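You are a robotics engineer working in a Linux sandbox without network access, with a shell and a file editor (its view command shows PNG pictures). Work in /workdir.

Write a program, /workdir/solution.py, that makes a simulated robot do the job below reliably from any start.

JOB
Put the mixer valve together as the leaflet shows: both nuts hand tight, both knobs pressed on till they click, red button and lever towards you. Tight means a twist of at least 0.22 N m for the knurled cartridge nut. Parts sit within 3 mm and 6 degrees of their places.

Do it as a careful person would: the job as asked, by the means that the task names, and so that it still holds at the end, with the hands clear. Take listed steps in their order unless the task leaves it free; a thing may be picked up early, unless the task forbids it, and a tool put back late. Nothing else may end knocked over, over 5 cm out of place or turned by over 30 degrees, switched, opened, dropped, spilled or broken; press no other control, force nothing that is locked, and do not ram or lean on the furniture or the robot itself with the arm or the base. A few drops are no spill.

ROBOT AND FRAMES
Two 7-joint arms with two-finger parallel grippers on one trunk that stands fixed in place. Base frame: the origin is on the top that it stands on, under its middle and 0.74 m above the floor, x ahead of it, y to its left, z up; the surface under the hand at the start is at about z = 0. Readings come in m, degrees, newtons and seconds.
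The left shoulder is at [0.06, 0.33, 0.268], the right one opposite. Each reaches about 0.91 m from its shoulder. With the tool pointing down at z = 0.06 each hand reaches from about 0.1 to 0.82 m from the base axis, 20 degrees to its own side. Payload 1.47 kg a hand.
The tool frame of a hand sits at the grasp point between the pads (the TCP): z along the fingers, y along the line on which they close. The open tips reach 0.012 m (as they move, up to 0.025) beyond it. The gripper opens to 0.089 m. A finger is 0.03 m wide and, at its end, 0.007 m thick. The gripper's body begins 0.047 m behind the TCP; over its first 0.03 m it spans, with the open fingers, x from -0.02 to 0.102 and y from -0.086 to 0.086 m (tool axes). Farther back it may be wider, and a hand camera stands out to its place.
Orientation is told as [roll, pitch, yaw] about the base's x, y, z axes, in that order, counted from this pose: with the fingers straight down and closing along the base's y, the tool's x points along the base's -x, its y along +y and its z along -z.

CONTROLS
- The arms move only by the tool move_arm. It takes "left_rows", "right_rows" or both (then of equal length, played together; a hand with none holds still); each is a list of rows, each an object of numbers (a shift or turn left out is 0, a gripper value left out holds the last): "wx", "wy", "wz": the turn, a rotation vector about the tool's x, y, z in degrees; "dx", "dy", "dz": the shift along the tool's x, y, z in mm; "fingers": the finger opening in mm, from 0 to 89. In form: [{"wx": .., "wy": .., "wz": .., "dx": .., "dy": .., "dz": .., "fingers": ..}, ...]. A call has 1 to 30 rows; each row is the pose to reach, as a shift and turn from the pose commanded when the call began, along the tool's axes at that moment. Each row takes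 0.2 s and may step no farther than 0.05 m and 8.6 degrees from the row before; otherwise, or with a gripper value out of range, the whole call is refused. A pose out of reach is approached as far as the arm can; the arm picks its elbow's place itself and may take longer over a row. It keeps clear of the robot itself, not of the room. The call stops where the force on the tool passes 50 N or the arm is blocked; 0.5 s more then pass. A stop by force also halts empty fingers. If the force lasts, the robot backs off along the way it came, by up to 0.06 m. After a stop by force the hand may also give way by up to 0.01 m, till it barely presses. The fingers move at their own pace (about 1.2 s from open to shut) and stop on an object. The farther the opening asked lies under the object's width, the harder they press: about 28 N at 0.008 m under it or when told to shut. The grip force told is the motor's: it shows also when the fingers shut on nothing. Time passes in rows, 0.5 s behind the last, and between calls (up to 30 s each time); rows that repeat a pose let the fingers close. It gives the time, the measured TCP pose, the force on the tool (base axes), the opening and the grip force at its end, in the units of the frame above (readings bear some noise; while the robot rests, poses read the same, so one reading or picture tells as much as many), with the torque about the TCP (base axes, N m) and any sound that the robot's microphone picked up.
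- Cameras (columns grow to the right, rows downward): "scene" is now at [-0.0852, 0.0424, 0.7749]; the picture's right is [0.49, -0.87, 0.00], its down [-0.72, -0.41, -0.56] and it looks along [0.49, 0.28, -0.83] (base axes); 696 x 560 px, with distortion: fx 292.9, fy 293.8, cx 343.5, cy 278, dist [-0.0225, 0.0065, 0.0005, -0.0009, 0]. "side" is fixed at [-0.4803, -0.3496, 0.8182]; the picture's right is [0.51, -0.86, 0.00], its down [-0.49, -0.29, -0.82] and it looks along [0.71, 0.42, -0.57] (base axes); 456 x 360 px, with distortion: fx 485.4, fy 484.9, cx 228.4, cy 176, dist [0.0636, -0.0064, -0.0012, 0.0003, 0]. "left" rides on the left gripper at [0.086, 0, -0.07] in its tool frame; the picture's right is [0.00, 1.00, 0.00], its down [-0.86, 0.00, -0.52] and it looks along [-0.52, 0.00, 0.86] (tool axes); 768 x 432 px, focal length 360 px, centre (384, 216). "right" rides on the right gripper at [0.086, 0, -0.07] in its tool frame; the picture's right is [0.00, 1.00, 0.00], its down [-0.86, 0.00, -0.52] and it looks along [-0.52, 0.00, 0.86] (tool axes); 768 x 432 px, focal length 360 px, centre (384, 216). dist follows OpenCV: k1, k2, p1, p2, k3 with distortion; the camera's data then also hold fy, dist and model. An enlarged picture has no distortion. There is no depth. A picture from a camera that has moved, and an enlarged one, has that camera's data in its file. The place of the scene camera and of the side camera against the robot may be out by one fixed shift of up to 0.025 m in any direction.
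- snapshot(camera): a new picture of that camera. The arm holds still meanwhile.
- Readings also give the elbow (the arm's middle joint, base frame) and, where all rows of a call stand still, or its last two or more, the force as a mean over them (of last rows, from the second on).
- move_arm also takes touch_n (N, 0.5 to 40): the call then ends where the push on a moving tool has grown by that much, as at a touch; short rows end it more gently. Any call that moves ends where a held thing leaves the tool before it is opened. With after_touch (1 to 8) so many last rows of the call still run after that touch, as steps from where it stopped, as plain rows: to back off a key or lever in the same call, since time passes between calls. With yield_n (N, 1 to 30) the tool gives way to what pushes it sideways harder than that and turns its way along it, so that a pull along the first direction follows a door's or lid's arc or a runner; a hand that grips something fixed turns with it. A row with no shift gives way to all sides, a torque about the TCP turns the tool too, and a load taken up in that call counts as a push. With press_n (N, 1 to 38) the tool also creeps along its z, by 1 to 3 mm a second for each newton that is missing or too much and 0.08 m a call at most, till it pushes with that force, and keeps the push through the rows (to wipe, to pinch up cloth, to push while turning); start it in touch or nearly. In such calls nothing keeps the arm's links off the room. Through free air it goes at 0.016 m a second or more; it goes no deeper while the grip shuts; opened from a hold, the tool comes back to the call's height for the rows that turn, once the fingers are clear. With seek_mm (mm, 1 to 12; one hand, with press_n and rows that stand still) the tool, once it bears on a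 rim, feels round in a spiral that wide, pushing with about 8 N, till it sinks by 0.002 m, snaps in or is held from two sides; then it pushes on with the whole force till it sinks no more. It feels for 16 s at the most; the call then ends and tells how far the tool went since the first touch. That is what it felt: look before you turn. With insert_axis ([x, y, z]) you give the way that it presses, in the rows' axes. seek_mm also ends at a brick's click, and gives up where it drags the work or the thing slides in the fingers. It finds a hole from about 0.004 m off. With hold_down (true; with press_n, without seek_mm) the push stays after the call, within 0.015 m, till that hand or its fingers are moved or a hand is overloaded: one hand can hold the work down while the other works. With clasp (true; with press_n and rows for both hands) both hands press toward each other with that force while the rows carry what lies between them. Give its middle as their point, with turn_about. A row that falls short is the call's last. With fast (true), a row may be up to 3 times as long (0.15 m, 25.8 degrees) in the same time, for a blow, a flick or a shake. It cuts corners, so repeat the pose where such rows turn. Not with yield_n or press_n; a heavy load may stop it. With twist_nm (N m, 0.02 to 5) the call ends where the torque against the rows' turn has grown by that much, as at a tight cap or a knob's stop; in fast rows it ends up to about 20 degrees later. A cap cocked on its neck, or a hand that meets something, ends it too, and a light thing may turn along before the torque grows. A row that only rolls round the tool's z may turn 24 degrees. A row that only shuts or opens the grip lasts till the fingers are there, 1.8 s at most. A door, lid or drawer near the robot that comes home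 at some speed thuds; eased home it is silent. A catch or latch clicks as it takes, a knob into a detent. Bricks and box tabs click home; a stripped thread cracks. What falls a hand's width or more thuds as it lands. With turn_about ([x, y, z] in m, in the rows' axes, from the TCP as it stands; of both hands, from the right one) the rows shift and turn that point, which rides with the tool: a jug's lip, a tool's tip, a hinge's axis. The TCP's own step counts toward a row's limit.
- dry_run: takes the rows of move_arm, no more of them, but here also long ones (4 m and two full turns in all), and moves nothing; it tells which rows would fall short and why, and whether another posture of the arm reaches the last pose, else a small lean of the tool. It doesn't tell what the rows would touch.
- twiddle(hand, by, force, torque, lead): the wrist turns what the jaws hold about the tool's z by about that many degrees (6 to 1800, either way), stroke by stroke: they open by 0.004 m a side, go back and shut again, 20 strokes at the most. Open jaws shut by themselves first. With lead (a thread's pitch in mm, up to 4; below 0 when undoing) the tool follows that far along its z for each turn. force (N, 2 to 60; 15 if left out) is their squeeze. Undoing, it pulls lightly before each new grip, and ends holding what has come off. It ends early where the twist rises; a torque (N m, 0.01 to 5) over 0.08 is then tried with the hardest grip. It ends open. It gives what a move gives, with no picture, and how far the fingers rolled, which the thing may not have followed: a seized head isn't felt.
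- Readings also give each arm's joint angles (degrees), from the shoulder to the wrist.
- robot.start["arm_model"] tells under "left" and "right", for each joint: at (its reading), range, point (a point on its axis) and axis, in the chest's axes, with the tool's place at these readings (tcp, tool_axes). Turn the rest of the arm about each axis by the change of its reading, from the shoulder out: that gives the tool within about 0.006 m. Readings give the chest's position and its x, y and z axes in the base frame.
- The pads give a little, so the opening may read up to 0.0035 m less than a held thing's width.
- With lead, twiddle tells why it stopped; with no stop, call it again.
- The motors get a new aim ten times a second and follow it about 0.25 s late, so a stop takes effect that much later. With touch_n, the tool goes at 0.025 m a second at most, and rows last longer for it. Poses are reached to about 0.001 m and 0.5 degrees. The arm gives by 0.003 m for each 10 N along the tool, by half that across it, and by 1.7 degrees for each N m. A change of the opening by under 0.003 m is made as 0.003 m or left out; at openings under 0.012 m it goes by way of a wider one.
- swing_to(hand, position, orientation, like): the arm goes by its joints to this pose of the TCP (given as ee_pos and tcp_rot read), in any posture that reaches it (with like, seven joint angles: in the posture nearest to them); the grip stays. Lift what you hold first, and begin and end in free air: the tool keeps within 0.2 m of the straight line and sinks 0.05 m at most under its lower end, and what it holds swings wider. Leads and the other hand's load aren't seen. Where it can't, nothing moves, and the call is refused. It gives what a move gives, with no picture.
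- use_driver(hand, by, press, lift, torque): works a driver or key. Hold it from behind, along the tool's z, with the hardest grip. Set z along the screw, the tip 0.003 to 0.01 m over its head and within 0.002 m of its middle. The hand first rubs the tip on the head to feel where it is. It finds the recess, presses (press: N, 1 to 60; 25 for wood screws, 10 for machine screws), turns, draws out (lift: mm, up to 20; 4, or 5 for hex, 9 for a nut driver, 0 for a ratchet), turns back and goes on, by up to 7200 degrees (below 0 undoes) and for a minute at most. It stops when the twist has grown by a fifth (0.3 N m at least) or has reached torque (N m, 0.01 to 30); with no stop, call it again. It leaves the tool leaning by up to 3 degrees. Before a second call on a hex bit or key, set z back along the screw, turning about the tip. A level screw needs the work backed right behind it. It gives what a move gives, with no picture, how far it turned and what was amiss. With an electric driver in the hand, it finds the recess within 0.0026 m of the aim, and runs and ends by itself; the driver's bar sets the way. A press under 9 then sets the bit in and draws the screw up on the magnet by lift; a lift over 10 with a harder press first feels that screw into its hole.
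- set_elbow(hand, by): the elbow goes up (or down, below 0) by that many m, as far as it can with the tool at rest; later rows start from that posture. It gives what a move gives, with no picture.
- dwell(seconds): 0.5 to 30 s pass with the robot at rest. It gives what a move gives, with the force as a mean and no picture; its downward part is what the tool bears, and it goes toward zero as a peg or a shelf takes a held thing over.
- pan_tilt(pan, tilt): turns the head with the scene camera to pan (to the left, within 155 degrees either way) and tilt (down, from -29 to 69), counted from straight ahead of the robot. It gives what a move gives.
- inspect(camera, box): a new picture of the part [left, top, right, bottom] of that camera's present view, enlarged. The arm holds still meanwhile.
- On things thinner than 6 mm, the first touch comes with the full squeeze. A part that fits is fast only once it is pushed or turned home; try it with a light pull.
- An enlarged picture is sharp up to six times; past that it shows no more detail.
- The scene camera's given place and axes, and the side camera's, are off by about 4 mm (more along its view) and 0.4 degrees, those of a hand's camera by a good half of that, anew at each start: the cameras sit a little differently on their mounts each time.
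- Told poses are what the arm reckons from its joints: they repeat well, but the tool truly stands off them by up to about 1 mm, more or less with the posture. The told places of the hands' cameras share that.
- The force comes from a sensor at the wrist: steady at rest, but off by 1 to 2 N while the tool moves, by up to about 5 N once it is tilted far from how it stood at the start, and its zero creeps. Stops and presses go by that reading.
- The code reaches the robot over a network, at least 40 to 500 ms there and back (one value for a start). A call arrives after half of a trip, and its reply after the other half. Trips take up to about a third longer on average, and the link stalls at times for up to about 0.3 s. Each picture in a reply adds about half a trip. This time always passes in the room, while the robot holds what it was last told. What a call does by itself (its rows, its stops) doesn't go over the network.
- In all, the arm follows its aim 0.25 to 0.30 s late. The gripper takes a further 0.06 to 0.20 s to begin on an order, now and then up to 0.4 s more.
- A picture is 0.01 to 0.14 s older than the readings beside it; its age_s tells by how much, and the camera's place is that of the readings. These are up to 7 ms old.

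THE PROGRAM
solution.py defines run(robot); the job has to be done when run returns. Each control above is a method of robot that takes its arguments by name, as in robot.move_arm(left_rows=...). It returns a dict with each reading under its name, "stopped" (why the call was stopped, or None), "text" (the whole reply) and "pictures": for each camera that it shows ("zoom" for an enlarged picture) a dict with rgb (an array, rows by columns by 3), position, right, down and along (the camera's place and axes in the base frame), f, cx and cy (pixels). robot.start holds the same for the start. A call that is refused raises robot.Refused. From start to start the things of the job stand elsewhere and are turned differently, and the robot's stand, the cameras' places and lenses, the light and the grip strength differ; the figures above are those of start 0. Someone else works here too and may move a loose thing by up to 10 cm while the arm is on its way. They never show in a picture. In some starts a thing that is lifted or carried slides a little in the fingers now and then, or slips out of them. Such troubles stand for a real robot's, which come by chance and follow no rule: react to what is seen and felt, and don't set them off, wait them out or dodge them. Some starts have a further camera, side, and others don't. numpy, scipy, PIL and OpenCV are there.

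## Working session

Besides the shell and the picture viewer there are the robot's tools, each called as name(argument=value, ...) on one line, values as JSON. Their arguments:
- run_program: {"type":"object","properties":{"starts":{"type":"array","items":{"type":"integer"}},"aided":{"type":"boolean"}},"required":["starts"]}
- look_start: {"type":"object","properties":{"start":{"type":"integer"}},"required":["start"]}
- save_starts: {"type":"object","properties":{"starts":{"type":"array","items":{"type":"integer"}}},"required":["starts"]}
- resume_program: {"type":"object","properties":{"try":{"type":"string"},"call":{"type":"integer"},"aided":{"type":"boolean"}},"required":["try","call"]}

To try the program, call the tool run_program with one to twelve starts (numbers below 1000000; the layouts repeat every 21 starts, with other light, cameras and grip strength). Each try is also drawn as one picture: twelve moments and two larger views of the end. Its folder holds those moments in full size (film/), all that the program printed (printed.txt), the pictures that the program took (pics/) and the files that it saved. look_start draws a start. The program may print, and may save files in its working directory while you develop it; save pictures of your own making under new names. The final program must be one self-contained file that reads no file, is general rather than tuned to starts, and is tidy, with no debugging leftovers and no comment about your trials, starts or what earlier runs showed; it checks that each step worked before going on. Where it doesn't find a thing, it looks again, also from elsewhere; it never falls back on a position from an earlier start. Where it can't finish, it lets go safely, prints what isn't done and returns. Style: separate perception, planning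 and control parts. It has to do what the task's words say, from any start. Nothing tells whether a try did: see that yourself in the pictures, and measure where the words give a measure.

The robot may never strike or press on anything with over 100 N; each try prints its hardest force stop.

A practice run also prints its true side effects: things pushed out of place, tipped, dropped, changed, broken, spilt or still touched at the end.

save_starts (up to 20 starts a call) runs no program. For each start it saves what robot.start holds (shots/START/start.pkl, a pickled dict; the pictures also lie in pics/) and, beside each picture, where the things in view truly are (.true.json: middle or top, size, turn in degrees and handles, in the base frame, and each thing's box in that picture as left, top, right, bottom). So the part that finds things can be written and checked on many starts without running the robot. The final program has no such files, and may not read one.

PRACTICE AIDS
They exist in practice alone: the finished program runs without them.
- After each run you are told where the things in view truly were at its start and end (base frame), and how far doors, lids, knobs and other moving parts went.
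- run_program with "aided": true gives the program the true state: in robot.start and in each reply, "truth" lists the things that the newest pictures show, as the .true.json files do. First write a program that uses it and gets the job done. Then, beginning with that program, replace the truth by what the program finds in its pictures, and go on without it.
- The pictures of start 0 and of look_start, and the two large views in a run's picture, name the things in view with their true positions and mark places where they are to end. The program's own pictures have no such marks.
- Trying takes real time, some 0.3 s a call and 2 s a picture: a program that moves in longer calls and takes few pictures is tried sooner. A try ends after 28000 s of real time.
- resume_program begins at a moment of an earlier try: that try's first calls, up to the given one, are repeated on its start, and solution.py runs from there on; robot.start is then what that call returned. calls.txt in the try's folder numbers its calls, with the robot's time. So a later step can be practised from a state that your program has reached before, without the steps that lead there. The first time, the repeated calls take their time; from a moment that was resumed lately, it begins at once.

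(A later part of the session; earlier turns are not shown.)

```bash
cd /workdir; cat src/e_kin.py src/f_world.py
```

```text
# =============================================================================
# Planning: the arms' kinematics and the room they take up
# =============================================================================

# Balls that fill the right arm with all joints at zero: link, centre from the base, radius.
LINK_BALLS = np.array([
    (1, 0, 0, 200, 50), (1, 0, 0, 265, 56), (1, 0, 45, 268, 54),
    (2, 0, 88, 268, 55), (2, 0, 85, 330, 52), (2, 0, 60, 385, 55), (2, 0, 15, 430, 54),
    (3, 0, 0, 490, 48), (3, 25, 0, 530, 50), (3, 52, 0, 561, 52),
    (4, 52, -40, 561, 48), (4, 52, -75, 561, 50), (4, 25, -78, 625, 50), (4, 0, -70, 680, 50),
    (4, -20, -30, 700, 50), (4, -25, 0, 725, 48),
    (5, -25, 0, 775, 44), (5, -25, -35, 820, 48), (5, -25, -65, 860, 44), (5, -25, -65, 903, 44),
    (6, -25, -10, 903, 44), (6, -65, 0, 900, 44), (6, -101, 0, 890, 46), (6, -101, 0, 930, 46),
    (6, -101, 0, 975, 44)], float)
SHOULDER_BALLS = slice(0, 6)
WRIST_BALLS = slice(19, None)  # with those of the hand, which follow
JOINT_COSTS = np.array([1.0, 1.0, 0.8, 0.8, 0.5, 0.5, 0.3])


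def hand_balls(opening):
    """Balls that fill the gripper, in the tool frame: centre and radius."""
    tip, pad = finger_reach(opening), opening / 2
    balls = [(0, 0, -132, 45), (0, 18, -98, 40), (0, -18, -98, 40), (0, 25, -70, 24), (0, -25, -70, 24),
             (0, 0, -70, 24), (-50, 0, -100, 32), (86, 0, -72, 26), (55, 0, -92, 16)]
    for side in (-1, 1):
        balls += [(x, side * (pad + 3.5), tip - back, 3.5) for x in (-11.5, 0, 11.5) for back in (3.5, 11)]
        balls += [(x, side * (pad + 6), tip - back, 6.5) for x in (-9, 9) for back in (21, 32)]
        balls += [(x, side * (pad + 12), tip - 46, 12) for x in (-5, 5)]
        balls += [(0, side * (pad + 22), tip - 64, 19), (0, side * (pad + 22), tip - 88, 20)]
    return np.array(balls, float)


def part_balls(part):
    """A row of balls round a part."""
    body = part.kind.body
    half = (body.high - body.low) / 2
    count = int(np.ceil(half.max() / np.median(half)))
    way = np.eye(3)[half.argmax()] * half.max()
    centres = apply(part.pose, np.linspace(body.middle - way, body.middle + way, 2 * count + 1)[1::2])
    return np.c_[centres, np.full(count, 1.2 * np.median(half))]


def carried(poses, balls):
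    """Balls at each of several poses."""
    centres = balls[:, :3] @ np.swapaxes(poses[..., :3, :3], -1, -2) + poses[..., None, :3, 3]
    return np.concatenate([centres, np.broadcast_to(balls[:, 3:], centres.shape[:-1] + (1,))], axis=-1)


class Kinematics:
    """One arm's joints. All methods work on stacks of joint angles or poses."""

    def __init__(self, start, hand):
        model = start["arm_model"][hand]
        chest = frame(*start["chest axes"], 1000 * np.array(start["chest position"]))
        self.side = 1 if hand == "right" else -1
        self.limits = np.array(model["range"], float)
        self.limits[3, 0] = 25  # a straighter elbow can't guide the tool
        self.points, self.axes = np.zeros((2, 7, 3))
        unwound = chest
        for k, (point, axis, angle) in enumerate(zip(1000 * np.array(model["point"]), model["axis"], model["at"])):
            axis = np.array(axis) / norm(axis)
            self.points[k], self.axes[k] = apply(unwound, point), unwound[:3, :3] @ axis
            unwound = unwound @ shift(*point) @ turn(*(-angle * axis)) @ shift(*-point)
        self.tool = unwound @ frame(*model["tool_axes"], 1000 * np.array(model["tcp"]))
        self.base = self.points[0] * [1, 1, 0]

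    def links(self, angles):
        """How each link is moved from where it is with all joints at zero."""
        joints = np.zeros((len(angles), 7, 4, 4))
        turns = Rotation.from_rotvec((np.radians(angles)[..., None] * self.axes).reshape(-1, 3))
        joints[..., :3, :3] = turns.as_matrix().reshape(-1, 7, 3, 3)
        joints[..., :3, 3] = self.points - (joints[..., :3, :3] @ self.points[..., None])[..., 0]
        joints[..., 3, 3] = 1
        for k in range(1, 7):
            joints[:, k] = joints[:, k - 1] @ joints[:, k]
        return joints

    def poses(self, angles):
        return self.links(np.atleast_2d(angles))[:, 6] @ self.tool

    def balls(self, angles, tool):
        """The balls of the links, followed by those that ride with the tool."""
        links = self.links(np.atleast_2d(angles))
        centres = np.c_[LINK_BALLS[:, 1:4] * [1, self.side, 1] + self.base, np.ones(len(LINK_BALLS))]
        balls = (links[:, LINK_BALLS[:, 0].astype(int) - 1] @ centres[..., None])[..., 0]
        balls[..., 3] = LINK_BALLS[:, 4]
        return np.concatenate([balls, carried(links[:, 6] @ self.tool, tool)], axis=1)

    def slack(self, angles):
        """How far the joints keep from their limits."""
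        return np.minimum(angles - self.limits[:, 0], self.limits[:, 1] - angles).min(-1)

    def seeds(self, poses, posture):
        """A posture, turned toward each pose at the shoulder and at the wrist."""
        way = poses[:, :3, 3] - self.base
        own = place(self.poses(posture)[0]) - self.base
        angles = np.tile(np.array(posture, float), (len(poses), 1))
        angles[:, 0] = wrap(angles[:, 0] + self.side * (np.degrees(np.arctan2(way[:, 1], way[:, 0])) - heading(own)))
        tools = self.poses(angles)
        left = np.swapaxes(tools[:, :3, :3], 1, 2) @ poses[:, :3, :3]
        roll = np.degrees(np.arctan2(left[:, 1, 0] - left[:, 0, 1], left[:, 0, 0] + left[:, 1, 1]))
        angles[:, 6] = wrap(angles[:, 6] + roll * np.sign(self.axes[6] @ self.tool[:3, 2]))
        return angles

    def solve(self, poses, seeds, still):
        """Joint angles near the seeds for the poses, with one joint kept still; NaN where there are none."""
        angles = np.array(seeds, float)
        busy = np.arange(len(angles))
        for _ in range(20):
            if not len(busy):
                break
            links = self.links(angles[busy])
            tools = links[:, 6] @ self.tool
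            twist = Rotation.from_matrix(poses[busy, :3, :3] @ np.swapaxes(tools[:, :3, :3], 1, 2)).as_rotvec()
            miss = np.c_[poses[busy, :3, 3] - tools[:, :3, 3], 300 * twist]
            axes = (links[..., :3, :3] @ self.axes[..., None])[..., 0]
            points = (links[..., :3, :3] @ self.points[..., None])[..., 0] + links[..., :3, 3]
            rates = np.concatenate([np.cross(axes, tools[:, None, :3, 3] - points), 300 * axes], axis=2)
            rates[:, still] = 0
            step = np.degrees(rates @ np.linalg.solve(np.swapaxes(rates, 1, 2) @ rates + 20 * np.eye(6), miss[..., None]))
            angles[busy] += step[..., 0] / np.maximum(1, abs(step).max(1) / 25)
            busy = busy[abs(miss).max(1) > 0.3]
        angles[busy] = np.nan
        return angles
# =============================================================================
# Planning: what stands in the way
# =============================================================================

AMPLE = 50.0  # wider gaps count as this wide


class World:
    """What is known of the bench, and the arms that work on it."""

    def __init__(self, arms, valve, leaflet, wall):
        self.arms, self.valve, self.leaflet, self.wall = arms, valve, leaflet, wall
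        self.loose, self.mounted = [], []

    def other(self, arm):
        return next(a for a in self.arms if a is not arm)

    def fixtures(self):
        return [(VALVE, self.valve), (EASEL, self.leaflet), (WALL, self.wall), (STAND, shift()), (POLE, POLE_POSE),
                *[(ARM_FOOT, shift(*arm.kin.base)) for arm in self.arms]]

    def things(self, without=()):
        parts = [part.shape for part in self.loose + self.mounted if part not in without]
        return self.fixtures() + [(PLATE_REST, self.valve)] + parts

    def clearance(self, arm, without=(), other_balls=None):
        """A function that tells how far each stack of the arm's balls keeps from everything else."""
        things = self.things(without)
        others = self.other(arm).balls() if other_balls is None else other_balls

        def gaps(balls):
            own = ball_gaps(balls[:, WRIST_BALLS], balls[:, SHOULDER_BALLS]) + 12
            moving = balls[:, 2:]
            flat = moving.reshape(-1, 4)
            gap = np.minimum(room_round(flat, things), (cdist(flat[:, :3], others[:, :3]) - others[:, 3]).min(1) - flat[:, 3])
            return np.minimum(gap.reshape(moving.shape[:2]).min(1), own)

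        return gaps

    def visible(self, eye, points, balls=None):
        """Which points neither the valve, its surroundings nor an arm hides from the eye."""
        balls = np.vstack([arm.balls() for arm in self.arms]) if balls is None else balls
        flat = points.reshape(-1, 3)
        seen = ~behind_balls(eye, flat, balls)
        for body, pose in self.fixtures() + [part.shape for part in self.mounted]:
            back = inv(pose)
            seen[seen] = ~body.blocks(apply(back, flat[seen]), apply(back, eye))
        return seen.reshape(points.shape[:-1])


def room_round(balls, things):
    """The gap between each ball and the nearest thing."""
    gap = np.full(len(balls), AMPLE)
    for body, pose in things:
        near = np.flatnonzero(norm(balls[:, :3] - apply(pose, body.middle), axis=1) - body.size - balls[:, 3] < gap)
        local = apply(inv(pose), balls[near, :3])
        close = box_distance(local, body.low, body.high) - balls[near, 3] < gap[near]
        if close.any():
            near = near[close]
            gap[near] = np.minimum(gap[near], body.distance(local[close]) - balls[near, 3])
    return gap


def ball_gaps(ones, others):
    """The least gap between two sets of balls, stack by stack."""
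    distance = norm(ones[..., :, None, :3] - others[..., None, :, :3], axis=-1)
    return (distance - ones[..., :, None, 3] - others[..., None, :, 3]).min((-1, -2))


def lowest(balls):
    return (balls[..., 2] - balls[..., 3]).min(-1)


def behind_balls(eye, points, balls):
    ways = (points - eye) / norm(points - eye, axis=1)[:, None]
    centres = balls[:, :3] - eye
    tangent = (centres ** 2).sum(1) - balls[:, 3] ** 2
    return (ways @ centres[tangent > 0].T > np.sqrt(tangent[tangent > 0])).any(1)


# =============================================================================
# Planning: routes through free air
# =============================================================================

PLAIN = (0, 0, 0, 130, 0, 45, 0)
CARRY_FLOOR = 55.0  # routes stay above parts that may not have been seen


def stations(kin, rings, wrists):
    """Postures with the tool upright, all round the base, at the given (radius, height) and wrist angles."""
    poses = np.array([upright_tool(kin.base + [radius, 0, height], 180) for radius, height in rings])
    ahead = kin.solve(poses, kin.seeds(poses, PLAIN), 2)
    return np.array([[shoulder, *angles[1:6], wrist] for angles in ahead[kin.slack(ahead) > 3]
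                     for shoulder in range(-165, 166, 15) for wrist in wrists])


def raised(kin, angles):
    """Postures with the tool straight above where it is."""
    poses = np.array([shift(z=rise) for rise in (70, 150, 250)]) @ kin.poses(angles)
    found = kin.solve(poses, [angles] * 3, 4 if abs(angles[4]) > 90 else 2)
    return found[kin.slack(found) > 3]


def between(one, other):
    return np.linspace(one, other, 3 + int(norm((other - one) * JOINT_COSTS) / 2.2))


def plan_route(world, arm, goal, margin, other_balls=None):
    """Postures from the arm's present one to the goal, or None. The margin may shrink toward both ends."""
    kin, tool, gaps = arm.kin, arm.tool_balls(), world.clearance(arm, other_balls=other_balls)

    def room(angles):
        balls = kin.balls(angles, tool)
        return np.minimum(gaps(balls), lowest(balls) - CARRY_FLOOR)

    ends = np.array([arm.angles, goal])
    end_room = room(ends) - 2

    def free(angles):
        away = cdist(angles * JOINT_COSTS, ends * JOINT_COSTS)
        return room(angles) >= np.minimum((end_room + 0.5 * np.maximum(away - 4, 0)).min(1), margin)

    if free(between(*ends)).all():
        return ends
    rings = ((170, 420), (250, 220), (260, 400), (420, 220), (430, 420), (600, 280))
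    nodes = np.vstack([raised(kin, ends[0]), raised(kin, ends[1]), stations(kin, rings, ends[:, 6])])
    nodes = np.vstack([ends, nodes[free(nodes)]])
    lengths = cdist(nodes * JOINT_COSTS, nodes * JOINT_COSTS)
    lengths = lengths + 25 + lengths ** 2 / 600
    checked = set()
    for _ in range(400):
        total, before = dijkstra(lengths, indices=1, return_predecessors=True)
        if np.isinf(total[0]):
            break
        path = [0]
        while path[-1] != 1:
            path.append(before[path[-1]])
        for edge in set(zip(path, path[1:])) - checked:
            if free(between(*nodes[list(edge)])).all():
                checked.add(edge)
            else:
                lengths[edge] = lengths[edge[::-1]] = np.inf
        if checked.issuperset(zip(path, path[1:])):
            return nodes[path]
    return None


def swings(kin, one, other):
    """The stops on a way between two postures, so that the tool never strays far from a straight line."""
    tools = kin.poses(np.linspace(one, other, 9))[:, :3, 3]
    astray = norm(tools - np.linspace(tools[0], tools[-1], 9), axis=1).max()
    if astray < 120 and tools[:, 2].min() > tools[[0, -1], 2].min() - 25:
        return [other]
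    return swings(kin, one, (one + other) / 2) + swings(kin, (one + other) / 2, other)


def rests(world, arm, merit):
    """The arm's present posture and its drawn-in ones, best first; `merit` judges stacks of its balls."""
    angles = stations(arm.kin, ((170, 420), (260, 400)), [arm.angles[6]])
    clear = world.clearance(arm)(arm.kin.balls(angles, arm.tool_balls())) > 25
    angles = np.vstack([arm.angles, angles[clear]])
    ways = norm((angles - arm.angles) * JOINT_COSTS, axis=1)
    return angles[np.argsort(0.1 * ways + 10 * (ways > 0) - merit(arm.kin.balls(angles, arm.tool_balls())))]


def plan_travel(world, approach):
    """A route for the other arm to step aside, and one for this arm to the top of an approach; or None."""
    arm, other = approach.arm, world.other(approach.arm)
    work, way = (arm.kin.balls(angles, arm.tool_balls()).reshape(-1, 4) for angles in (
        [approach.angles, approach.low_angles], np.linspace(arm.angles, approach.angles, 8)))

    def merit(balls):
        room = ball_gaps(balls, work)
        return 2 * np.minimum(room, 45) + 0.5 * np.clip(room, 0, 100) + 0.4 * np.clip(ball_gaps(balls, way), -40, 60)

    choices = rests(world, other, merit)
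    for margin, rank in itertools.product((25, 10), (0, 1, 4, 9)):
        rest = choices[min(rank, len(choices) - 1)]
        balls = other.kin.balls(rest, other.tool_balls())[0]
        route = plan_route(world, arm, approach.angles, margin, balls) if ball_gaps(balls, work) > 6 else None
        aside = plan_route(world, other, rest, margin) if route is not None else None
        if aside is not None:
            return aside, route
    return None


def column(arm):
    """The balls of an arm that can't be moved out of the way."""
    return np.array([[*arm.kin.base[:2], height, 62] for height in range(200, 560, 60)])
```

```bash
cd /workdir; cat src/g_plan.py src/h_arm.py
```

```text
# =============================================================================
# Planning: grasps and placings
# =============================================================================

# Families of postures: penalty, a member, the joint that is kept still.
FAMILIES = ((0, PLAIN, 2),
            (14, (0, 0, 35, 130, 0, 45, 0), 2), (14, (0, 0, -35, 130, 0, 45, 0), 2),
            (28, (0, -10, -35, 160, 165, -35, 0), 4), (28, (0, -10, 35, 160, -165, -35, 0), 4))
BACK_OFF = 90.0  # from a grasp up to the pose that looks at it
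HOVER = 135.0  # height of a part's foot while it is carried over the valve
DETOUR = 70.0  # penalty for setting a part down and taking it anew


@dataclass
class Approach:
    """A straight way for one arm from a pose in free air down to a working pose."""
    arm: object
    high: np.ndarray
    low: np.ndarray
    angles: np.ndarray  # at the high pose
    low_angles: np.ndarray
    cost: float
    direct: bool = True  # whether the part can go to its place in this grip


def rate(world, arm, lows, highs, costs, openings, without=(), only_best=True):
    """The approach for each pair of poses, or None where there is none (or a better one is known)."""
    kin, gaps = arm.kin, world.clearance(arm, without, column(world.other(arm)))
    tool = np.vstack([hand_balls(opening) for opening in openings])
    found = [None] * len(lows)
    best = np.full(len(lows), np.inf)
    for penalty, posture, still in FAMILIES:
        rows = np.flatnonzero(costs + penalty < (best.min() if only_best else best))
        if not len(rows):
            break
        low = kin.solve(lows[rows], kin.seeds(lows[rows], posture), still)
        rows, low = rows[kin.slack(low) > 7], low[kin.slack(low) > 7]
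        high = kin.solve(highs[rows], low, still)
        sound = (kin.slack(high) > 7) & (abs(high - low).max(1) < 45) & (abs(low - posture)[:, 2:5:2].max(1) < 60)
        rows, low, high = rows[sound], low[sound], high[sound]
        if not len(rows):
            continue
        room = np.full(len(rows), AMPLE)
        for share in (0, 0.15, 0.5, 1):
            balls = kin.balls(low + share * (high - low), tool)
            balls[..., 3] += 6 * (balls[..., 3] > 20)
            room = np.minimum(room, gaps(balls))
        total = (costs[rows] + penalty + 40 * np.exp(-np.maximum(room, 0) / 8)
                 + 25 * np.exp((7 - np.minimum(kin.slack(low), kin.slack(high))) / 8)
                 + 0.06 * norm((high - arm.angles) * JOINT_COSTS, axis=1))
        for k in np.flatnonzero((room > 0.5) & (total < best[rows])):
            row = rows[k]
            best[row], found[row] = total[k], Approach(arm, highs[row], lows[row], high[k], low[k], total[k])
    return found


def cheapest(approaches):
    return min((a for a in approaches if a), key=lambda a: a.cost, default=None)


def grip_pose(kind, spin, along=0.0, rise=0.0, lean=0.0):
    """A tool pose in the part's frame. A leaning tool holds with the low corner of its pads."""
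    corner = shift(along, 0, kind.tips + rise + 7 * abs(np.sin(np.radians(lean))))
    return corner @ turn(z=spin) @ DOWN @ turn(y=lean) @ shift(8 * np.sign(lean), 0, -finger_reach(kind.width))


def over_valve(poses, foot):
    """Tool poses raised so that a part whose foot was at a height hovers over the valve."""
    return shift(z=HOVER - foot) @ poses


def plan_placing(world, arm, kind, hold, seat):
    """The best way to bring a held part, at `hold` in the tool frame, to its seat."""
    spins = range(0, 360, 15) if kind.turns == 1 else [0]
    lows = np.array([seat @ turn(z=spin) @ inv(hold) for spin in spins])
    return cheapest(rate(world, arm, lows, over_valve(lows, seat[2, 3]), np.zeros(len(lows)), [kind.width + 6]))


def placing_costs(world, arm, kind, grips, seat):
    """What it takes to seat a part in each grip; infinite where it can't be done."""
    if kind.turns == 1:
        placing = plan_placing(world, arm, kind, inv(grips[0]), seat)
        return np.full(len(grips), placing.cost if placing else np.inf)
    lows = seat @ grips
    placings = rate(world, arm, lows, over_valve(lows, seat[2, 3]), np.zeros(len(lows)), [kind.width + 6], only_best=False)
    return np.array([placing.cost if placing else np.inf for placing in placings])


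def plan_grasp(world, part, seat, without=()):
    """The best approach of either arm to a part that stands on its foot; with a seat, one that suits it."""
    kind, found = part.kind, []
    pose = part.pose @ turn(z=-yaw_of(part.pose)) if kind.turns == 1 else part.pose
    choices = np.array(list(itertools.product(kind.spins, kind.alongs, (0, 2, 4) if tilt_of(pose) > 2 else (0,))))
    openings = [kind.opening, kind.width]
    pads = np.vstack([hand_balls(opening) for opening in openings])
    for lean in (0, 15, -15, 30, -30):
        if found and cheapest(found).cost < DETOUR + abs(lean):
            break
        grips = np.array([grip_pose(kind, *choice, lean) for choice in choices])
        costs = abs(lean) + 0.3 * abs(choices[:, 1]) + 3 * choices[:, 2] + kind.spin_cost(choices[:, 0])
        costs[lowest(carried(pose @ grips, pads)) < 1] = np.inf
        for arm in world.arms:
            placing = np.full(len(grips), np.inf)
            if seat is not None and lean == 0:
                placing = 0.5 * placing_costs(world, arm, kind, grips, seat)
            approaches = rate(world, arm, pose @ grips, pose @ grips @ shift(z=-BACK_OFF),
                              costs + np.minimum(placing, DETOUR), openings, (part, *without))
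            for approach, cost in zip(approaches, placing):
                if approach:
                    approach.direct = cost < DETOUR
                    found.append(approach)
    return cheapest(found)


def plan_set_down(world, arm, kind, hold, shunned=()):
    """The best way to stand a held part on a free spot near the valve, away from the shunned points."""
    spots = level_grid(world.valve @ shift(y=-110), 330, 210, 20).reshape(-1, 3)
    things = world.things()
    poses = [shift(*spot) @ turn(z=yaw_of(world.valve)) for spot in spots]
    balls = np.array([part_balls(Part(kind, pose)) for pose in poses])
    room = room_round(balls.reshape(-1, 4), things).reshape(balls.shape[:2]).min(1)
    reach = cdist(spots, [a.kin.base for a in world.arms])
    costs = AMPLE - room + 0.03 * norm(spots - place(world.valve), axis=1) + 0.3 * np.maximum(300 - reach.min(1), 0)
    for point in shunned:
        costs[norm(spots - point * [1, 1, 0], axis=1) < 60 + kind.body.size] = np.inf
    order = [k for k in np.argsort(costs)[:24] if room[k] > 12 and np.isfinite(costs[k])]
    if not order:
        return None
    spins = range(0, 360, 180 if kind is PLATE else 30)
    lows = np.array([poses[k] @ turn(z=spin) @ inv(hold) for k in order for spin in spins])
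    return cheapest(rate(world, arm, lows, shift(z=BACK_OFF) @ lows, np.repeat(costs[order], len(spins)), [kind.opening]))


def plan_valve_view(world, arm, along, wrist):
    """A pose that looks down on the valve from a point along it, with the wrist near an angle."""
    point = apply(world.valve, [along, 0, 155])
    turns = np.arange(-45, 46, 15)
    poses = np.array([upright_tool(point, heading(point - arm.kin.base) - 180 - arm.kin.side * wrist + t) for t in turns])
    return cheapest(rate(world, arm, poses, poses, 0.5 * abs(turns), [arm.opening]))


def plan_search_view(world, spots, chances):
    """The pose of either hand from which its camera sees the likeliest spots."""
    likeliest = np.argsort(-chances)[:400]
    spots, chances = spots[likeliest], chances[likeliest] / chances[likeliest].sum()
    best = None
    for arm in world.arms:
        angles = stations(arm.kin, ((230, 300), (420, 260), (600, 240)), (-135, -45, 45, 135))
        balls, fixed = arm.kin.balls(angles, arm.tool_balls()), column(world.other(arm))
        clear = world.clearance(arm, other_balls=fixed)(balls) > 30
        for posture, pose, own in zip(angles[clear], arm.kin.poses(angles[clear]), balls[clear]):
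            camera = pose @ arm.mount
            seen = arm.frames(camera, spots) & (norm(spots - place(camera), axis=1) < 500)
            way = 0.0004 * norm((posture - arm.angles) * JOINT_COSTS)
            if best is None or way - chances[seen].sum() < best.cost:
                seen[seen] = world.visible(place(camera), spots[seen], np.vstack([own, fixed]))
                best = cheapest([best, Approach(arm, pose, pose, posture, posture, way - chances[seen].sum())])
    return best
# =============================================================================
# Control: one arm with its camera
# =============================================================================

ROW_KEYS = ("dx", "dy", "dz", "wx", "wy", "wz")


class Setback(Exception):
    """A step went wrong and can be tried again."""


class Slipped(Setback):
    """The held part has left the fingers."""


class GiveUp(Exception):
    """The job can't be finished."""


def camera_pose(picture):
    return frame(picture["right"], picture["down"], picture["along"], 1000 * np.array(picture["position"]))


def as_view(picture, wood=None):
    return View(picture["rgb"], camera_pose(picture), picture["f"], (picture["cx"], picture["cy"]), wood)


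class Arm:
    def __init__(self, robot, hand):
        self.robot, self.hand = robot, hand
        self.kin = Kinematics(robot.start, hand)
        self.load = None  # the held part, with its pose in the tool frame
        self.valve = None  # the valve's pose as this arm reckons it
        self.read(robot.start)
        self.lens = as_view(robot.start["pictures"][hand])
        self.mount = inv(self.pose) @ self.lens.pose

    # -- state ----------------------------------------------------------------

    def read(self, reply):
        self.pose = shift(*1000 * np.array(reply[f"{self.hand}_ee_pos"]))
        self.pose[:3, :3] = Rotation.from_euler("xyz", reply[f"{self.hand}_tcp_rot"], degrees=True).as_matrix()
        self.pose = self.pose @ DOWN
        self.angles = np.array(reply[f"{self.hand}_joint angles"], float)
        self.opening = 1000 * reply[f"{self.hand}_width"]
        self.force = np.array(reply[f"{self.hand}_contact_force"])
        self.stopped, self.text = reply["stopped"], reply["text"]
        if self.load and self.opening < self.load.kind.width - 5:
            self.load = None
            raise Slipped(place(self.pose))

    def tool_balls(self):
        return np.vstack([hand_balls(self.opening)] + ([part_balls(self.load)] if self.load else []))

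    def balls(self):
        return self.kin.balls(self.angles, self.tool_balls())[0]

    def held(self):
        """The held part in the base frame."""
        return Part(self.load.kind, self.pose @ self.load.pose)

    # -- camera ---------------------------------------------------------------

    def frames(self, camera, points):
        """Which points the camera would have in its picture from a pose."""
        return self.lens.covers(self.lens.posed(camera).project(points), 25)

    def look(self, point=None, radius=0.0):
        """A picture of the whole view, or an enlarged one round a point."""
        if point is None:
            picture = self.robot.snapshot(camera=self.hand)["pictures"][self.hand]
        else:
            lens = self.lens.posed(self.pose @ self.mount)
            half = lens.extent * np.clip(radius * lens.density(point) / lens.extent[1], 1 / 12, 1 / 2)
            middle = np.clip(lens.project(point), half, lens.extent - half)
            box = np.round(np.r_[middle - half, middle + half]).astype(int).tolist()
            picture = self.robot.inspect(camera=self.hand, box=box)["pictures"]["zoom"]
        return as_view(picture, self.lens.wood).posed(self.pose @ self.mount)

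    # -- motion ---------------------------------------------------------------

    def play(self, rows, **options):
        self.read(self.robot.move_arm(**{f"{self.hand}_rows": rows}, **options))

    def glide(self, pose, step=25.0, **options):
        """Goes straight to a pose, `step` mm a row; tells whether nothing stopped it."""
        six = as_six(inv(self.pose) @ pose)
        count = int(np.clip(np.ceil(max(norm(six[:3]) / step, norm(six[3:]) / 6)), 1, 30))
        self.play([dict(zip(ROW_KEYS, (six * k / count).tolist())) for k in range(1, count + 1)], **options)
        return not self.stopped

    def grip(self, opening):
        self.play([{"fingers": float(opening)}])

    def let_go(self, opening):
        self.load = None
        self.grip(opening)

    def swing(self, angles, pose=None):
        pose = self.kin.poses(angles)[0] if pose is None else pose
        orientation = Rotation.from_matrix((pose @ inv(DOWN))[:3, :3]).as_euler("xyz", degrees=True)
        try:
            self.read(self.robot.swing_to(hand=self.hand, position=(place(pose) / 1000).tolist(),
                                          orientation=orientation.tolist(), like=angles.tolist()))
        except self.robot.Refused as refusal:
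            raise Setback(f"the {self.hand} arm can't go that way: {refusal}")
        if self.stopped:
            raise Setback(f"the {self.hand} arm was stopped: {self.stopped}")

    def follow(self, route):
        for one, other in zip(route, route[1:]):
            if abs(other - one).max() > 0.2:
                for stop in swings(self.kin, one, other):
                    self.swing(stop)

    def twiddle(self, by, lead, torque):
        """Turns what is between the jaws; tells whether the twist rose to the torque."""
        self.read(self.robot.twiddle(hand=self.hand, by=by, force=25, torque=torque, lead=lead))
        return "rose to the torque" in self.text

    def clicked(self):
        return "snap" in self.text or "click" in self.text
```

```bash
cd /workdir; cat src/i_job.py
```

```text
# =============================================================================
# The job: keeping track of the bench
# =============================================================================


class Lookout:
    """Uses the cameras to learn where things are, and moves the arms for that."""

    def __init__(self, robot):
        self.robot = robot
        self.arms = [Arm(robot, "left"), Arm(robot, "right")]
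        self.world = World(self.arms, *self.find_station())
        self.wanted = [step.kind for step in STEPS]
        self.spots = self.chances = None

    # -- moving about ---------------------------------------------------------

    def travel(self, approach):
        """Brings an arm to the top of an approach; the other one steps aside."""
        routes = plan_travel(self.world, approach) if approach else None
        if routes is None:
            raise Setback("there is no free way")
        self.world.other(approach.arm).follow(routes[0])
        approach.arm.follow(routes[1])

    def park(self, arm, merit):
        for rest in rests(self.world, arm, merit)[:4]:
            route = plan_route(self.world, arm, rest, 25)
            if route is not None:
                return arm.follow(route)

    # -- the fixed cameras ----------------------------------------------------

    def mosaic(self, camera):
        """A fixed camera's whole view, from nine enlarged parts."""
        extent = as_view(self.robot.start["pictures"][camera]).extent
        corners = [np.array([column, row]) * extent * 0.325 for row in range(3) for column in range(3)]
        boxes = [np.r_[corner, corner + 0.35 * extent].astype(int).tolist() for corner in corners]
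        tiles = [as_view(self.robot.inspect(camera=camera, box=box)["pictures"]["zoom"]) for box in boxes]
        view = stitch(tiles, tiles[4].focal)
        view.wood = wood_tones(view, level_grid(shift(230), 150, 250, 5))
        return view

    def wide_views(self):
        yield self.mosaic("scene")
        if "side" in self.robot.start["pictures"]:
            yield self.mosaic("side")
        pan, tilt = self.robot.start["head pan, tilt"]
        for aside in (-35, 35, 0):
            self.robot.pan_tilt(pan=pan + aside, tilt=tilt)
            for arm in self.arms:
                arm.glide(turn(z=-4 * arm.kin.side) @ shift(z=30) @ arm.pose, touch_n=8)
            yield self.mosaic("scene")

    def find_station(self):
        """The poses of the valve, the leaflet and the wall."""
        for view in self.wide_views():
            score, valve = find_valve(view)
            if score > SURE:
                score, leaflet = find_leaflet(view, valve)
                if score > LIKELY:
                    return valve, leaflet, find_wall(view, valve, leaflet)
        raise GiveUp("I can't see the valve and its leaflet")

    def overview(self):
        """Looks over the whole bench with the scene camera, past the arms."""
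        eye = place(camera_pose(self.robot.start["pictures"]["scene"]))
        shares = self.chances / self.chances.sum()
        for arm in self.arms:
            self.park(arm, lambda stack: np.array([-900 * shares @ behind_balls(eye, self.spots, b) for b in stack]))
        view = align_to_valve(self.mosaic("scene"), self.world.valve)
        score, leaflet = find_leaflet(view, self.world.valve)
        if score > SURE:
            self.world.leaflet = leaflet
        self.observe(view, self.world.valve @ shift(y=-50), 510, 345)

    # -- the hands' cameras ---------------------------------------------------

    def calibrate(self, arm):
        """Measures the empty valve from three sides, which also tells how the hand's camera sits."""
        world, views = self.world, []
        for along, wrist in sorted([(-BORE_X, -110), (0, 0), (BORE_X, 110)], reverse=arm.angles[6] > 0):
            self.travel(plan_valve_view(world, arm, along, wrist))
            if not views:
                view = arm.look()
                arm.lens.wood = view.wood = wood_tones(view, level_grid(world.valve, 300, 200, 5))
                score, valve = find_valve_closely(view, world.valve)
                if score < LIKELY:
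                    raise Setback("the valve isn't where it seemed to be")
            views.append(arm.look(apply(valve, [0, 0, 60]), 25 + 65 * abs(arm.pose[:3, 0] @ valve[:3, 0])))
        error, valve = fit_mount(views, valve)
        if np.median([score_of(view.posed(view.pose @ error), VALVE_TOP, valve) for view in views]) < LIKELY:
            raise Setback("the pictures of the valve don't agree")
        arm.mount, arm.valve = arm.mount @ error, valve
        correction = valve @ inv(world.valve)
        world.valve, world.leaflet, world.wall = valve, correction @ world.leaflet, correction @ world.wall

    def prepare(self):
        for arm in self.arms:
            persist(lambda: self.calibrate(arm), 3)
        spots = level_grid(self.world.valve @ shift(y=-50), 500, 325, 25, 10).reshape(-1, 3)
        self.spots = spots[room_round(np.c_[spots, np.zeros(len(spots))], self.world.fixtures()) > 5]
        self.chances = np.exp(-(norm(self.spots - place(self.world.valve), axis=1) / 450) ** 4)
        persist(self.overview, 3)

    def observe(self, view, centre, half_x, half_y):
        """Brings the list of loose parts up to date within a window of the bench."""
        def visible(points):
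            return view.covers(view.project(points)) & self.world.visible(view.eye, points)

        def covered(points):
            return (abs(apply(inv(centre), points)[:, :2]) < [half_x - 15, half_y - 15]).all(1) & visible(points)

        world = self.world
        found = find_parts(view, [kind for kind in KINDS if kind in self.wanted], level_grid(centre, half_x, half_y, 3), visible)
        kept = [part for part in world.loose if not any(overlap(part, new) for new in found)
                and not covered(part_balls(part)[:, :3]).all()]
        ranked = sorted(found + kept, key=lambda part: -part.score)
        world.loose = [part for kind in KINDS for part in [p for p in ranked if p.kind is kind][:self.wanted.count(kind)]]
        self.chances[covered(self.spots)] *= 0.15

    def examine(self, arm, part):
        """Looks closely at a part under the hand; gives it anew, or None if it isn't there."""
        self.observe(arm.look(), shift(*part.middle[:2]), 165, 165)
        self.world.loose = [p for p in self.world.loose if p is not part]
        for rough in [p for p in self.world.loose if p.kind is part.kind and apart(p.pose, part.pose) < 25] or [part]:
            self.world.loose = [p for p in self.world.loose if p is not rough]
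            near = [p.shape for p in self.world.loose + self.world.mounted if apart(p.pose, rough.pose) < 120]
            fit = refind(arm.look(rough.middle, rough.kind.body.size + 8), rough, near + [(VALVE, self.world.valve)])
            if fit.score > SURE:
                self.world.loose.append(fit)
                return fit
        self.suspect(part.middle, 110)
        return None

    def suspect(self, point, spread):
        """Notes that a part has gone astray near a point."""
        self.chances = np.maximum(self.chances, 0.03) + np.exp(-(norm((self.spots - point)[:, :2], axis=1) / spread) ** 2)

    def search(self):
        """Takes one more look at where a missing part is likeliest to be."""
        approach = plan_search_view(self.world, self.spots, self.chances)
        if approach is None or approach.cost > -0.25:
            return self.overview()
        self.travel(approach)
        self.observe(approach.arm.look(), self.world.valve @ shift(y=-50), 510, 345)


def persist(action, tries):
    """Repeats an action until it goes without a setback."""
    for _ in range(tries):
        try:
            return action()
        except Setback as setback:
            reason = setback
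    raise GiveUp(reason)


# =============================================================================
# The job: the leaflet's steps
# =============================================================================


@dataclass
class Step:
    name: str
    kind: Kind
    along: float  # where on the valve
    foot: float  # height of the part's foot when it is home
    rest: float  # ... when it is merely put on
    entry: float  # ... when it may first touch

    def seat(self, valve, foot=None):
        return valve @ shift(self.along, 0, self.foot if foot is None else foot)


STEPS = (Step("white cartridge into the hot bore", WHITE, -BORE_X, 48, 48, 73),
         Step("blue cartridge into the cold bore", FLOW, BORE_X, 48, 48, 73),
         Step("nut on the hot side", NUTS, -BORE_X, 66, 70.3, 84),
         Step("nut on the cold side", NUTS, BORE_X, 66, 70.3, 84),
         Step("stop ring on the white cartridge", RING, -BORE_X, 82, 82, 91),
         Step("sleeve on the hot side", SLEEVES, -BORE_X, 48, 48, 83),
         Step("sleeve on the cold side", SLEEVES, BORE_X, 48, 48, 83),
         Step("face plate", PLATE, 0, 68, 68, 93),
         Step("temperature knob", KNOB, -BORE_X, 94, 108.5, 111),
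         Step("lever knob", LEVER, BORE_X, 94, 108.5, 111))
NUT_PITCH = 1.5
NUT_TORQUE = 0.35  # N m; well above the 0.22 that counts as tight
TOUCH = 4.0  # N


class Fitter:
    """Takes the parts and fits them to the valve."""

    def __init__(self, lookout):
        self.lookout, self.world = lookout, lookout.world

    # -- taking and putting down ----------------------------------------------

    def grasp(self, approach, part):
        """Goes down an approach, closes on the part and lifts it."""
        arm, kind = approach.arm, part.kind
        if arm.glide(approach.low @ shift(z=-45), touch_n=TOUCH) and arm.glide(approach.low, 4, touch_n=TOUCH):
            arm.grip(0)
            if abs(arm.opening - kind.width) < 2.5:
                hold = inv(arm.pose) @ part.pose
                arm.load = Part(kind, shift(y=-hold[1, 3]) @ hold)
                self.world.loose.remove(part)
            else:
                arm.grip(kind.opening)
        arm.glide(approach.high, 15)
        if not arm.load:
            raise Setback(f"the fingers missed the {kind.name}")

    def take(self, part, seat):
        """Looks at a part from above and takes it; gives the approach, or None if it wasn't there."""
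        approach = plan_grasp(self.world, part, seat)
        for _ in range(4):
            if approach is None:
                return self.make_room(part)
            arm = approach.arm
            arm.grip(part.kind.opening)
            self.lookout.travel(approach)
            part = self.lookout.examine(arm, part)
            if part is None:
                return None
            approach = plan_grasp(self.world, part, seat)
            if approach and approach.arm is arm and abs(approach.angles - arm.angles).max() < 20:
                self.grasp(approach, part)
                return approach
        raise Setback(f"the {part.kind.name} can't be reached")

    def make_room(self, part):
        """Moves away the neighbour that keeps the fingers from a part."""
        for other in sorted(self.world.loose, key=lambda p: apart(p.pose, part.pose))[1:3]:
            if plan_grasp(self.world, part, None, [other]) and plan_grasp(self.world, other, None):
                return self.move_aside(other, [part.middle])
        raise Setback(f"the {part.kind.name} can't be reached")

    def move_aside(self, part, shunned):
        approach = self.take(part, None)
        if approach:
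            self.set_down(approach.arm, shunned)

    def set_down(self, arm, shunned=()):
        """Stands the held part on a free spot."""
        kind = arm.load.kind
        self.measure_load(arm)
        approach = plan_set_down(self.world, arm, kind, arm.load.pose, shunned)
        self.lookout.travel(approach)
        arm.glide(shift(z=15) @ approach.low, touch_n=TOUCH)
        if not arm.stopped:
            arm.glide(shift(z=-12) @ approach.low, 2, touch_n=TOUCH)
        part = arm.held()
        if abs(part.pose[2, 3]) > 10:
            arm.glide(approach.high)
            return self.set_down(arm, [*shunned, part.middle])
        arm.let_go(kind.opening)
        self.world.loose.append(Part(kind, shift(*part.pose[:2, 3]) @ turn(z=yaw_of(part.pose)), 1.0))
        arm.glide(approach.high, 15)

    def fetch(self, step):
        """Gives an arm that holds the step's part in a grip that suits its seat."""
        misses = 0
        for _ in range(20):
            parts = [part for part in self.world.loose if part.kind is step.kind]
            if parts:
                approach = self.take(max(parts, key=lambda part: part.score), step.seat(self.world.valve))
                if approach and approach.direct:
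                    return approach.arm
                if approach:
                    self.set_down(approach.arm)
                continue
            misses += 1
            covers = [part for part in self.world.loose if part.kind is PLATE]
            if misses == 4 and covers:
                self.move_aside(covers[0], [covers[0].middle])
                self.lookout.suspect(covers[0].middle, 80)
            self.lookout.search()
        raise GiveUp(f"I can't find the {step.kind.name}")

    def measure_load(self, arm):
        part = arm.held()
        view = arm.look(part.middle, part.kind.body.size + 10)
        fit = find_in_hand(view, arm.held(), arm.pose, arm.opening)
        if fit.score > LIKELY:
            arm.load = Part(part.kind, inv(arm.pose) @ fit.pose)

    # -- fitting --------------------------------------------------------------

    def aim(self, arm, step, foot):
        """The tool pose that puts the held part upright over its seat, with its foot at a height."""
        seat = step.seat(arm.valve, foot)
        if step.kind.turns == 1:
            seat = seat @ turn(z=yaw_of(inv(seat) @ arm.held().pose))
        return seat @ inv(arm.load.pose)

    def insert(self, arm, step):
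        """Lowers the held part until it rests where it belongs."""
        self.lookout.travel(plan_placing(self.world, arm, step.kind, arm.load.pose, step.seat(arm.valve)))
        for attempt in range(4):
            self.measure_load(arm)
            arm.glide(self.aim(arm, step, HOVER - 12), 8)
            if arm.glide(self.aim(arm, step, step.entry + 3), 5, touch_n=TOUCH):
                arm.glide(self.aim(arm, step, step.rest - 4), 2, touch_n=TOUCH)
            if attempt and arm.held().pose[2, 3] > step.rest + 2:
                arm.play([{"dz": 0.0}] * 3, press_n=8, seek_mm=2 + attempt)
                arm.glide(shift(z=step.rest - 4 - arm.held().pose[2, 3]) @ arm.pose, 2, touch_n=TOUCH)
            if arm.held().pose[2, 3] < step.rest + 2:
                return
            arm.glide(shift(z=HOVER - arm.held().pose[2, 3]) @ arm.pose, 10)
        self.set_down(arm)
        raise Setback("it doesn't go on")

    def screw(self, arm, step):
        """Turns the nut down until it is tight."""
        arm.let_go(NUTS.opening)
        arm.glide(step.seat(arm.valve, step.rest) @ grip_pose(NUTS, yaw_of(inv(arm.valve) @ arm.pose @ inv(DOWN))), 2)
        return any(arm.twiddle(720, NUT_PITCH, NUT_TORQUE) for _ in range(3))

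    def press(self, arm, step):
        """Pushes the held knob onto its stem until it clicks."""
        arm.glide(shift(z=-26) @ arm.pose, 3, touch_n=30)
        return arm.clicked()

    def inspect_seat(self, arm, step):
        """Lifts the open hand off a part and measures where the part sits."""
        seat, kind = step.seat(arm.valve), step.kind
        arm.glide(shift(z=HOVER - step.foot) @ arm.pose, 15)
        view = arm.look(apply(seat, kind.body.middle), kind.body.size + 14)
        return find_on_seat(view, kind, seat, [(VALVE, arm.valve)] + [part.shape for part in self.world.mounted])

    def fit(self, step):
        arm = self.fetch(step)
        self.insert(arm, step)
        firm = self.screw(arm, step) if step.kind is NUTS else self.press(arm, step) if step.rest > 100 else True
        arm.let_go(step.kind.width + 9)
        part = self.inspect_seat(arm, step)
        off = inv(step.seat(arm.valve)) @ part.pose
        if not (firm and part.score > LIKELY and norm(place(off)) < 2.2 and norm(as_six(off)[3:]) < 4.5):
            raise GiveUp(f"the {step.kind.name} isn't home")
        self.world.mounted.append(Part(step.kind, step.seat(self.world.valve)))
        self.lookout.wanted.remove(step.kind)

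    def carry_out(self, step):
        def attempt():
            try:
                self.fit(step)
            except Slipped as slip:
                self.lookout.suspect(slip.args[0], 120)
                raise

        persist(attempt, 6)

    def withdraw(self):
        """Takes the hands clear of the valve."""
        valve = np.array([[*apply(self.world.valve, [0, 0, 60]), 140]])
        for arm in self.world.arms:
            self.lookout.park(arm, lambda balls: np.minimum(ball_gaps(balls, valve), 120))


def run(robot):
    left = list(STEPS)
    try:
        lookout = Lookout(robot)
        lookout.prepare()
        fitter = Fitter(lookout)
        while left:
            fitter.carry_out(left[0])
            left.pop(0)
        fitter.withdraw()
        print("The mixer valve is assembled.")
    except GiveUp as reason:
        print(f"Stopped: {reason}. Not done: {', '.join(step.name for step in left)}.")
```

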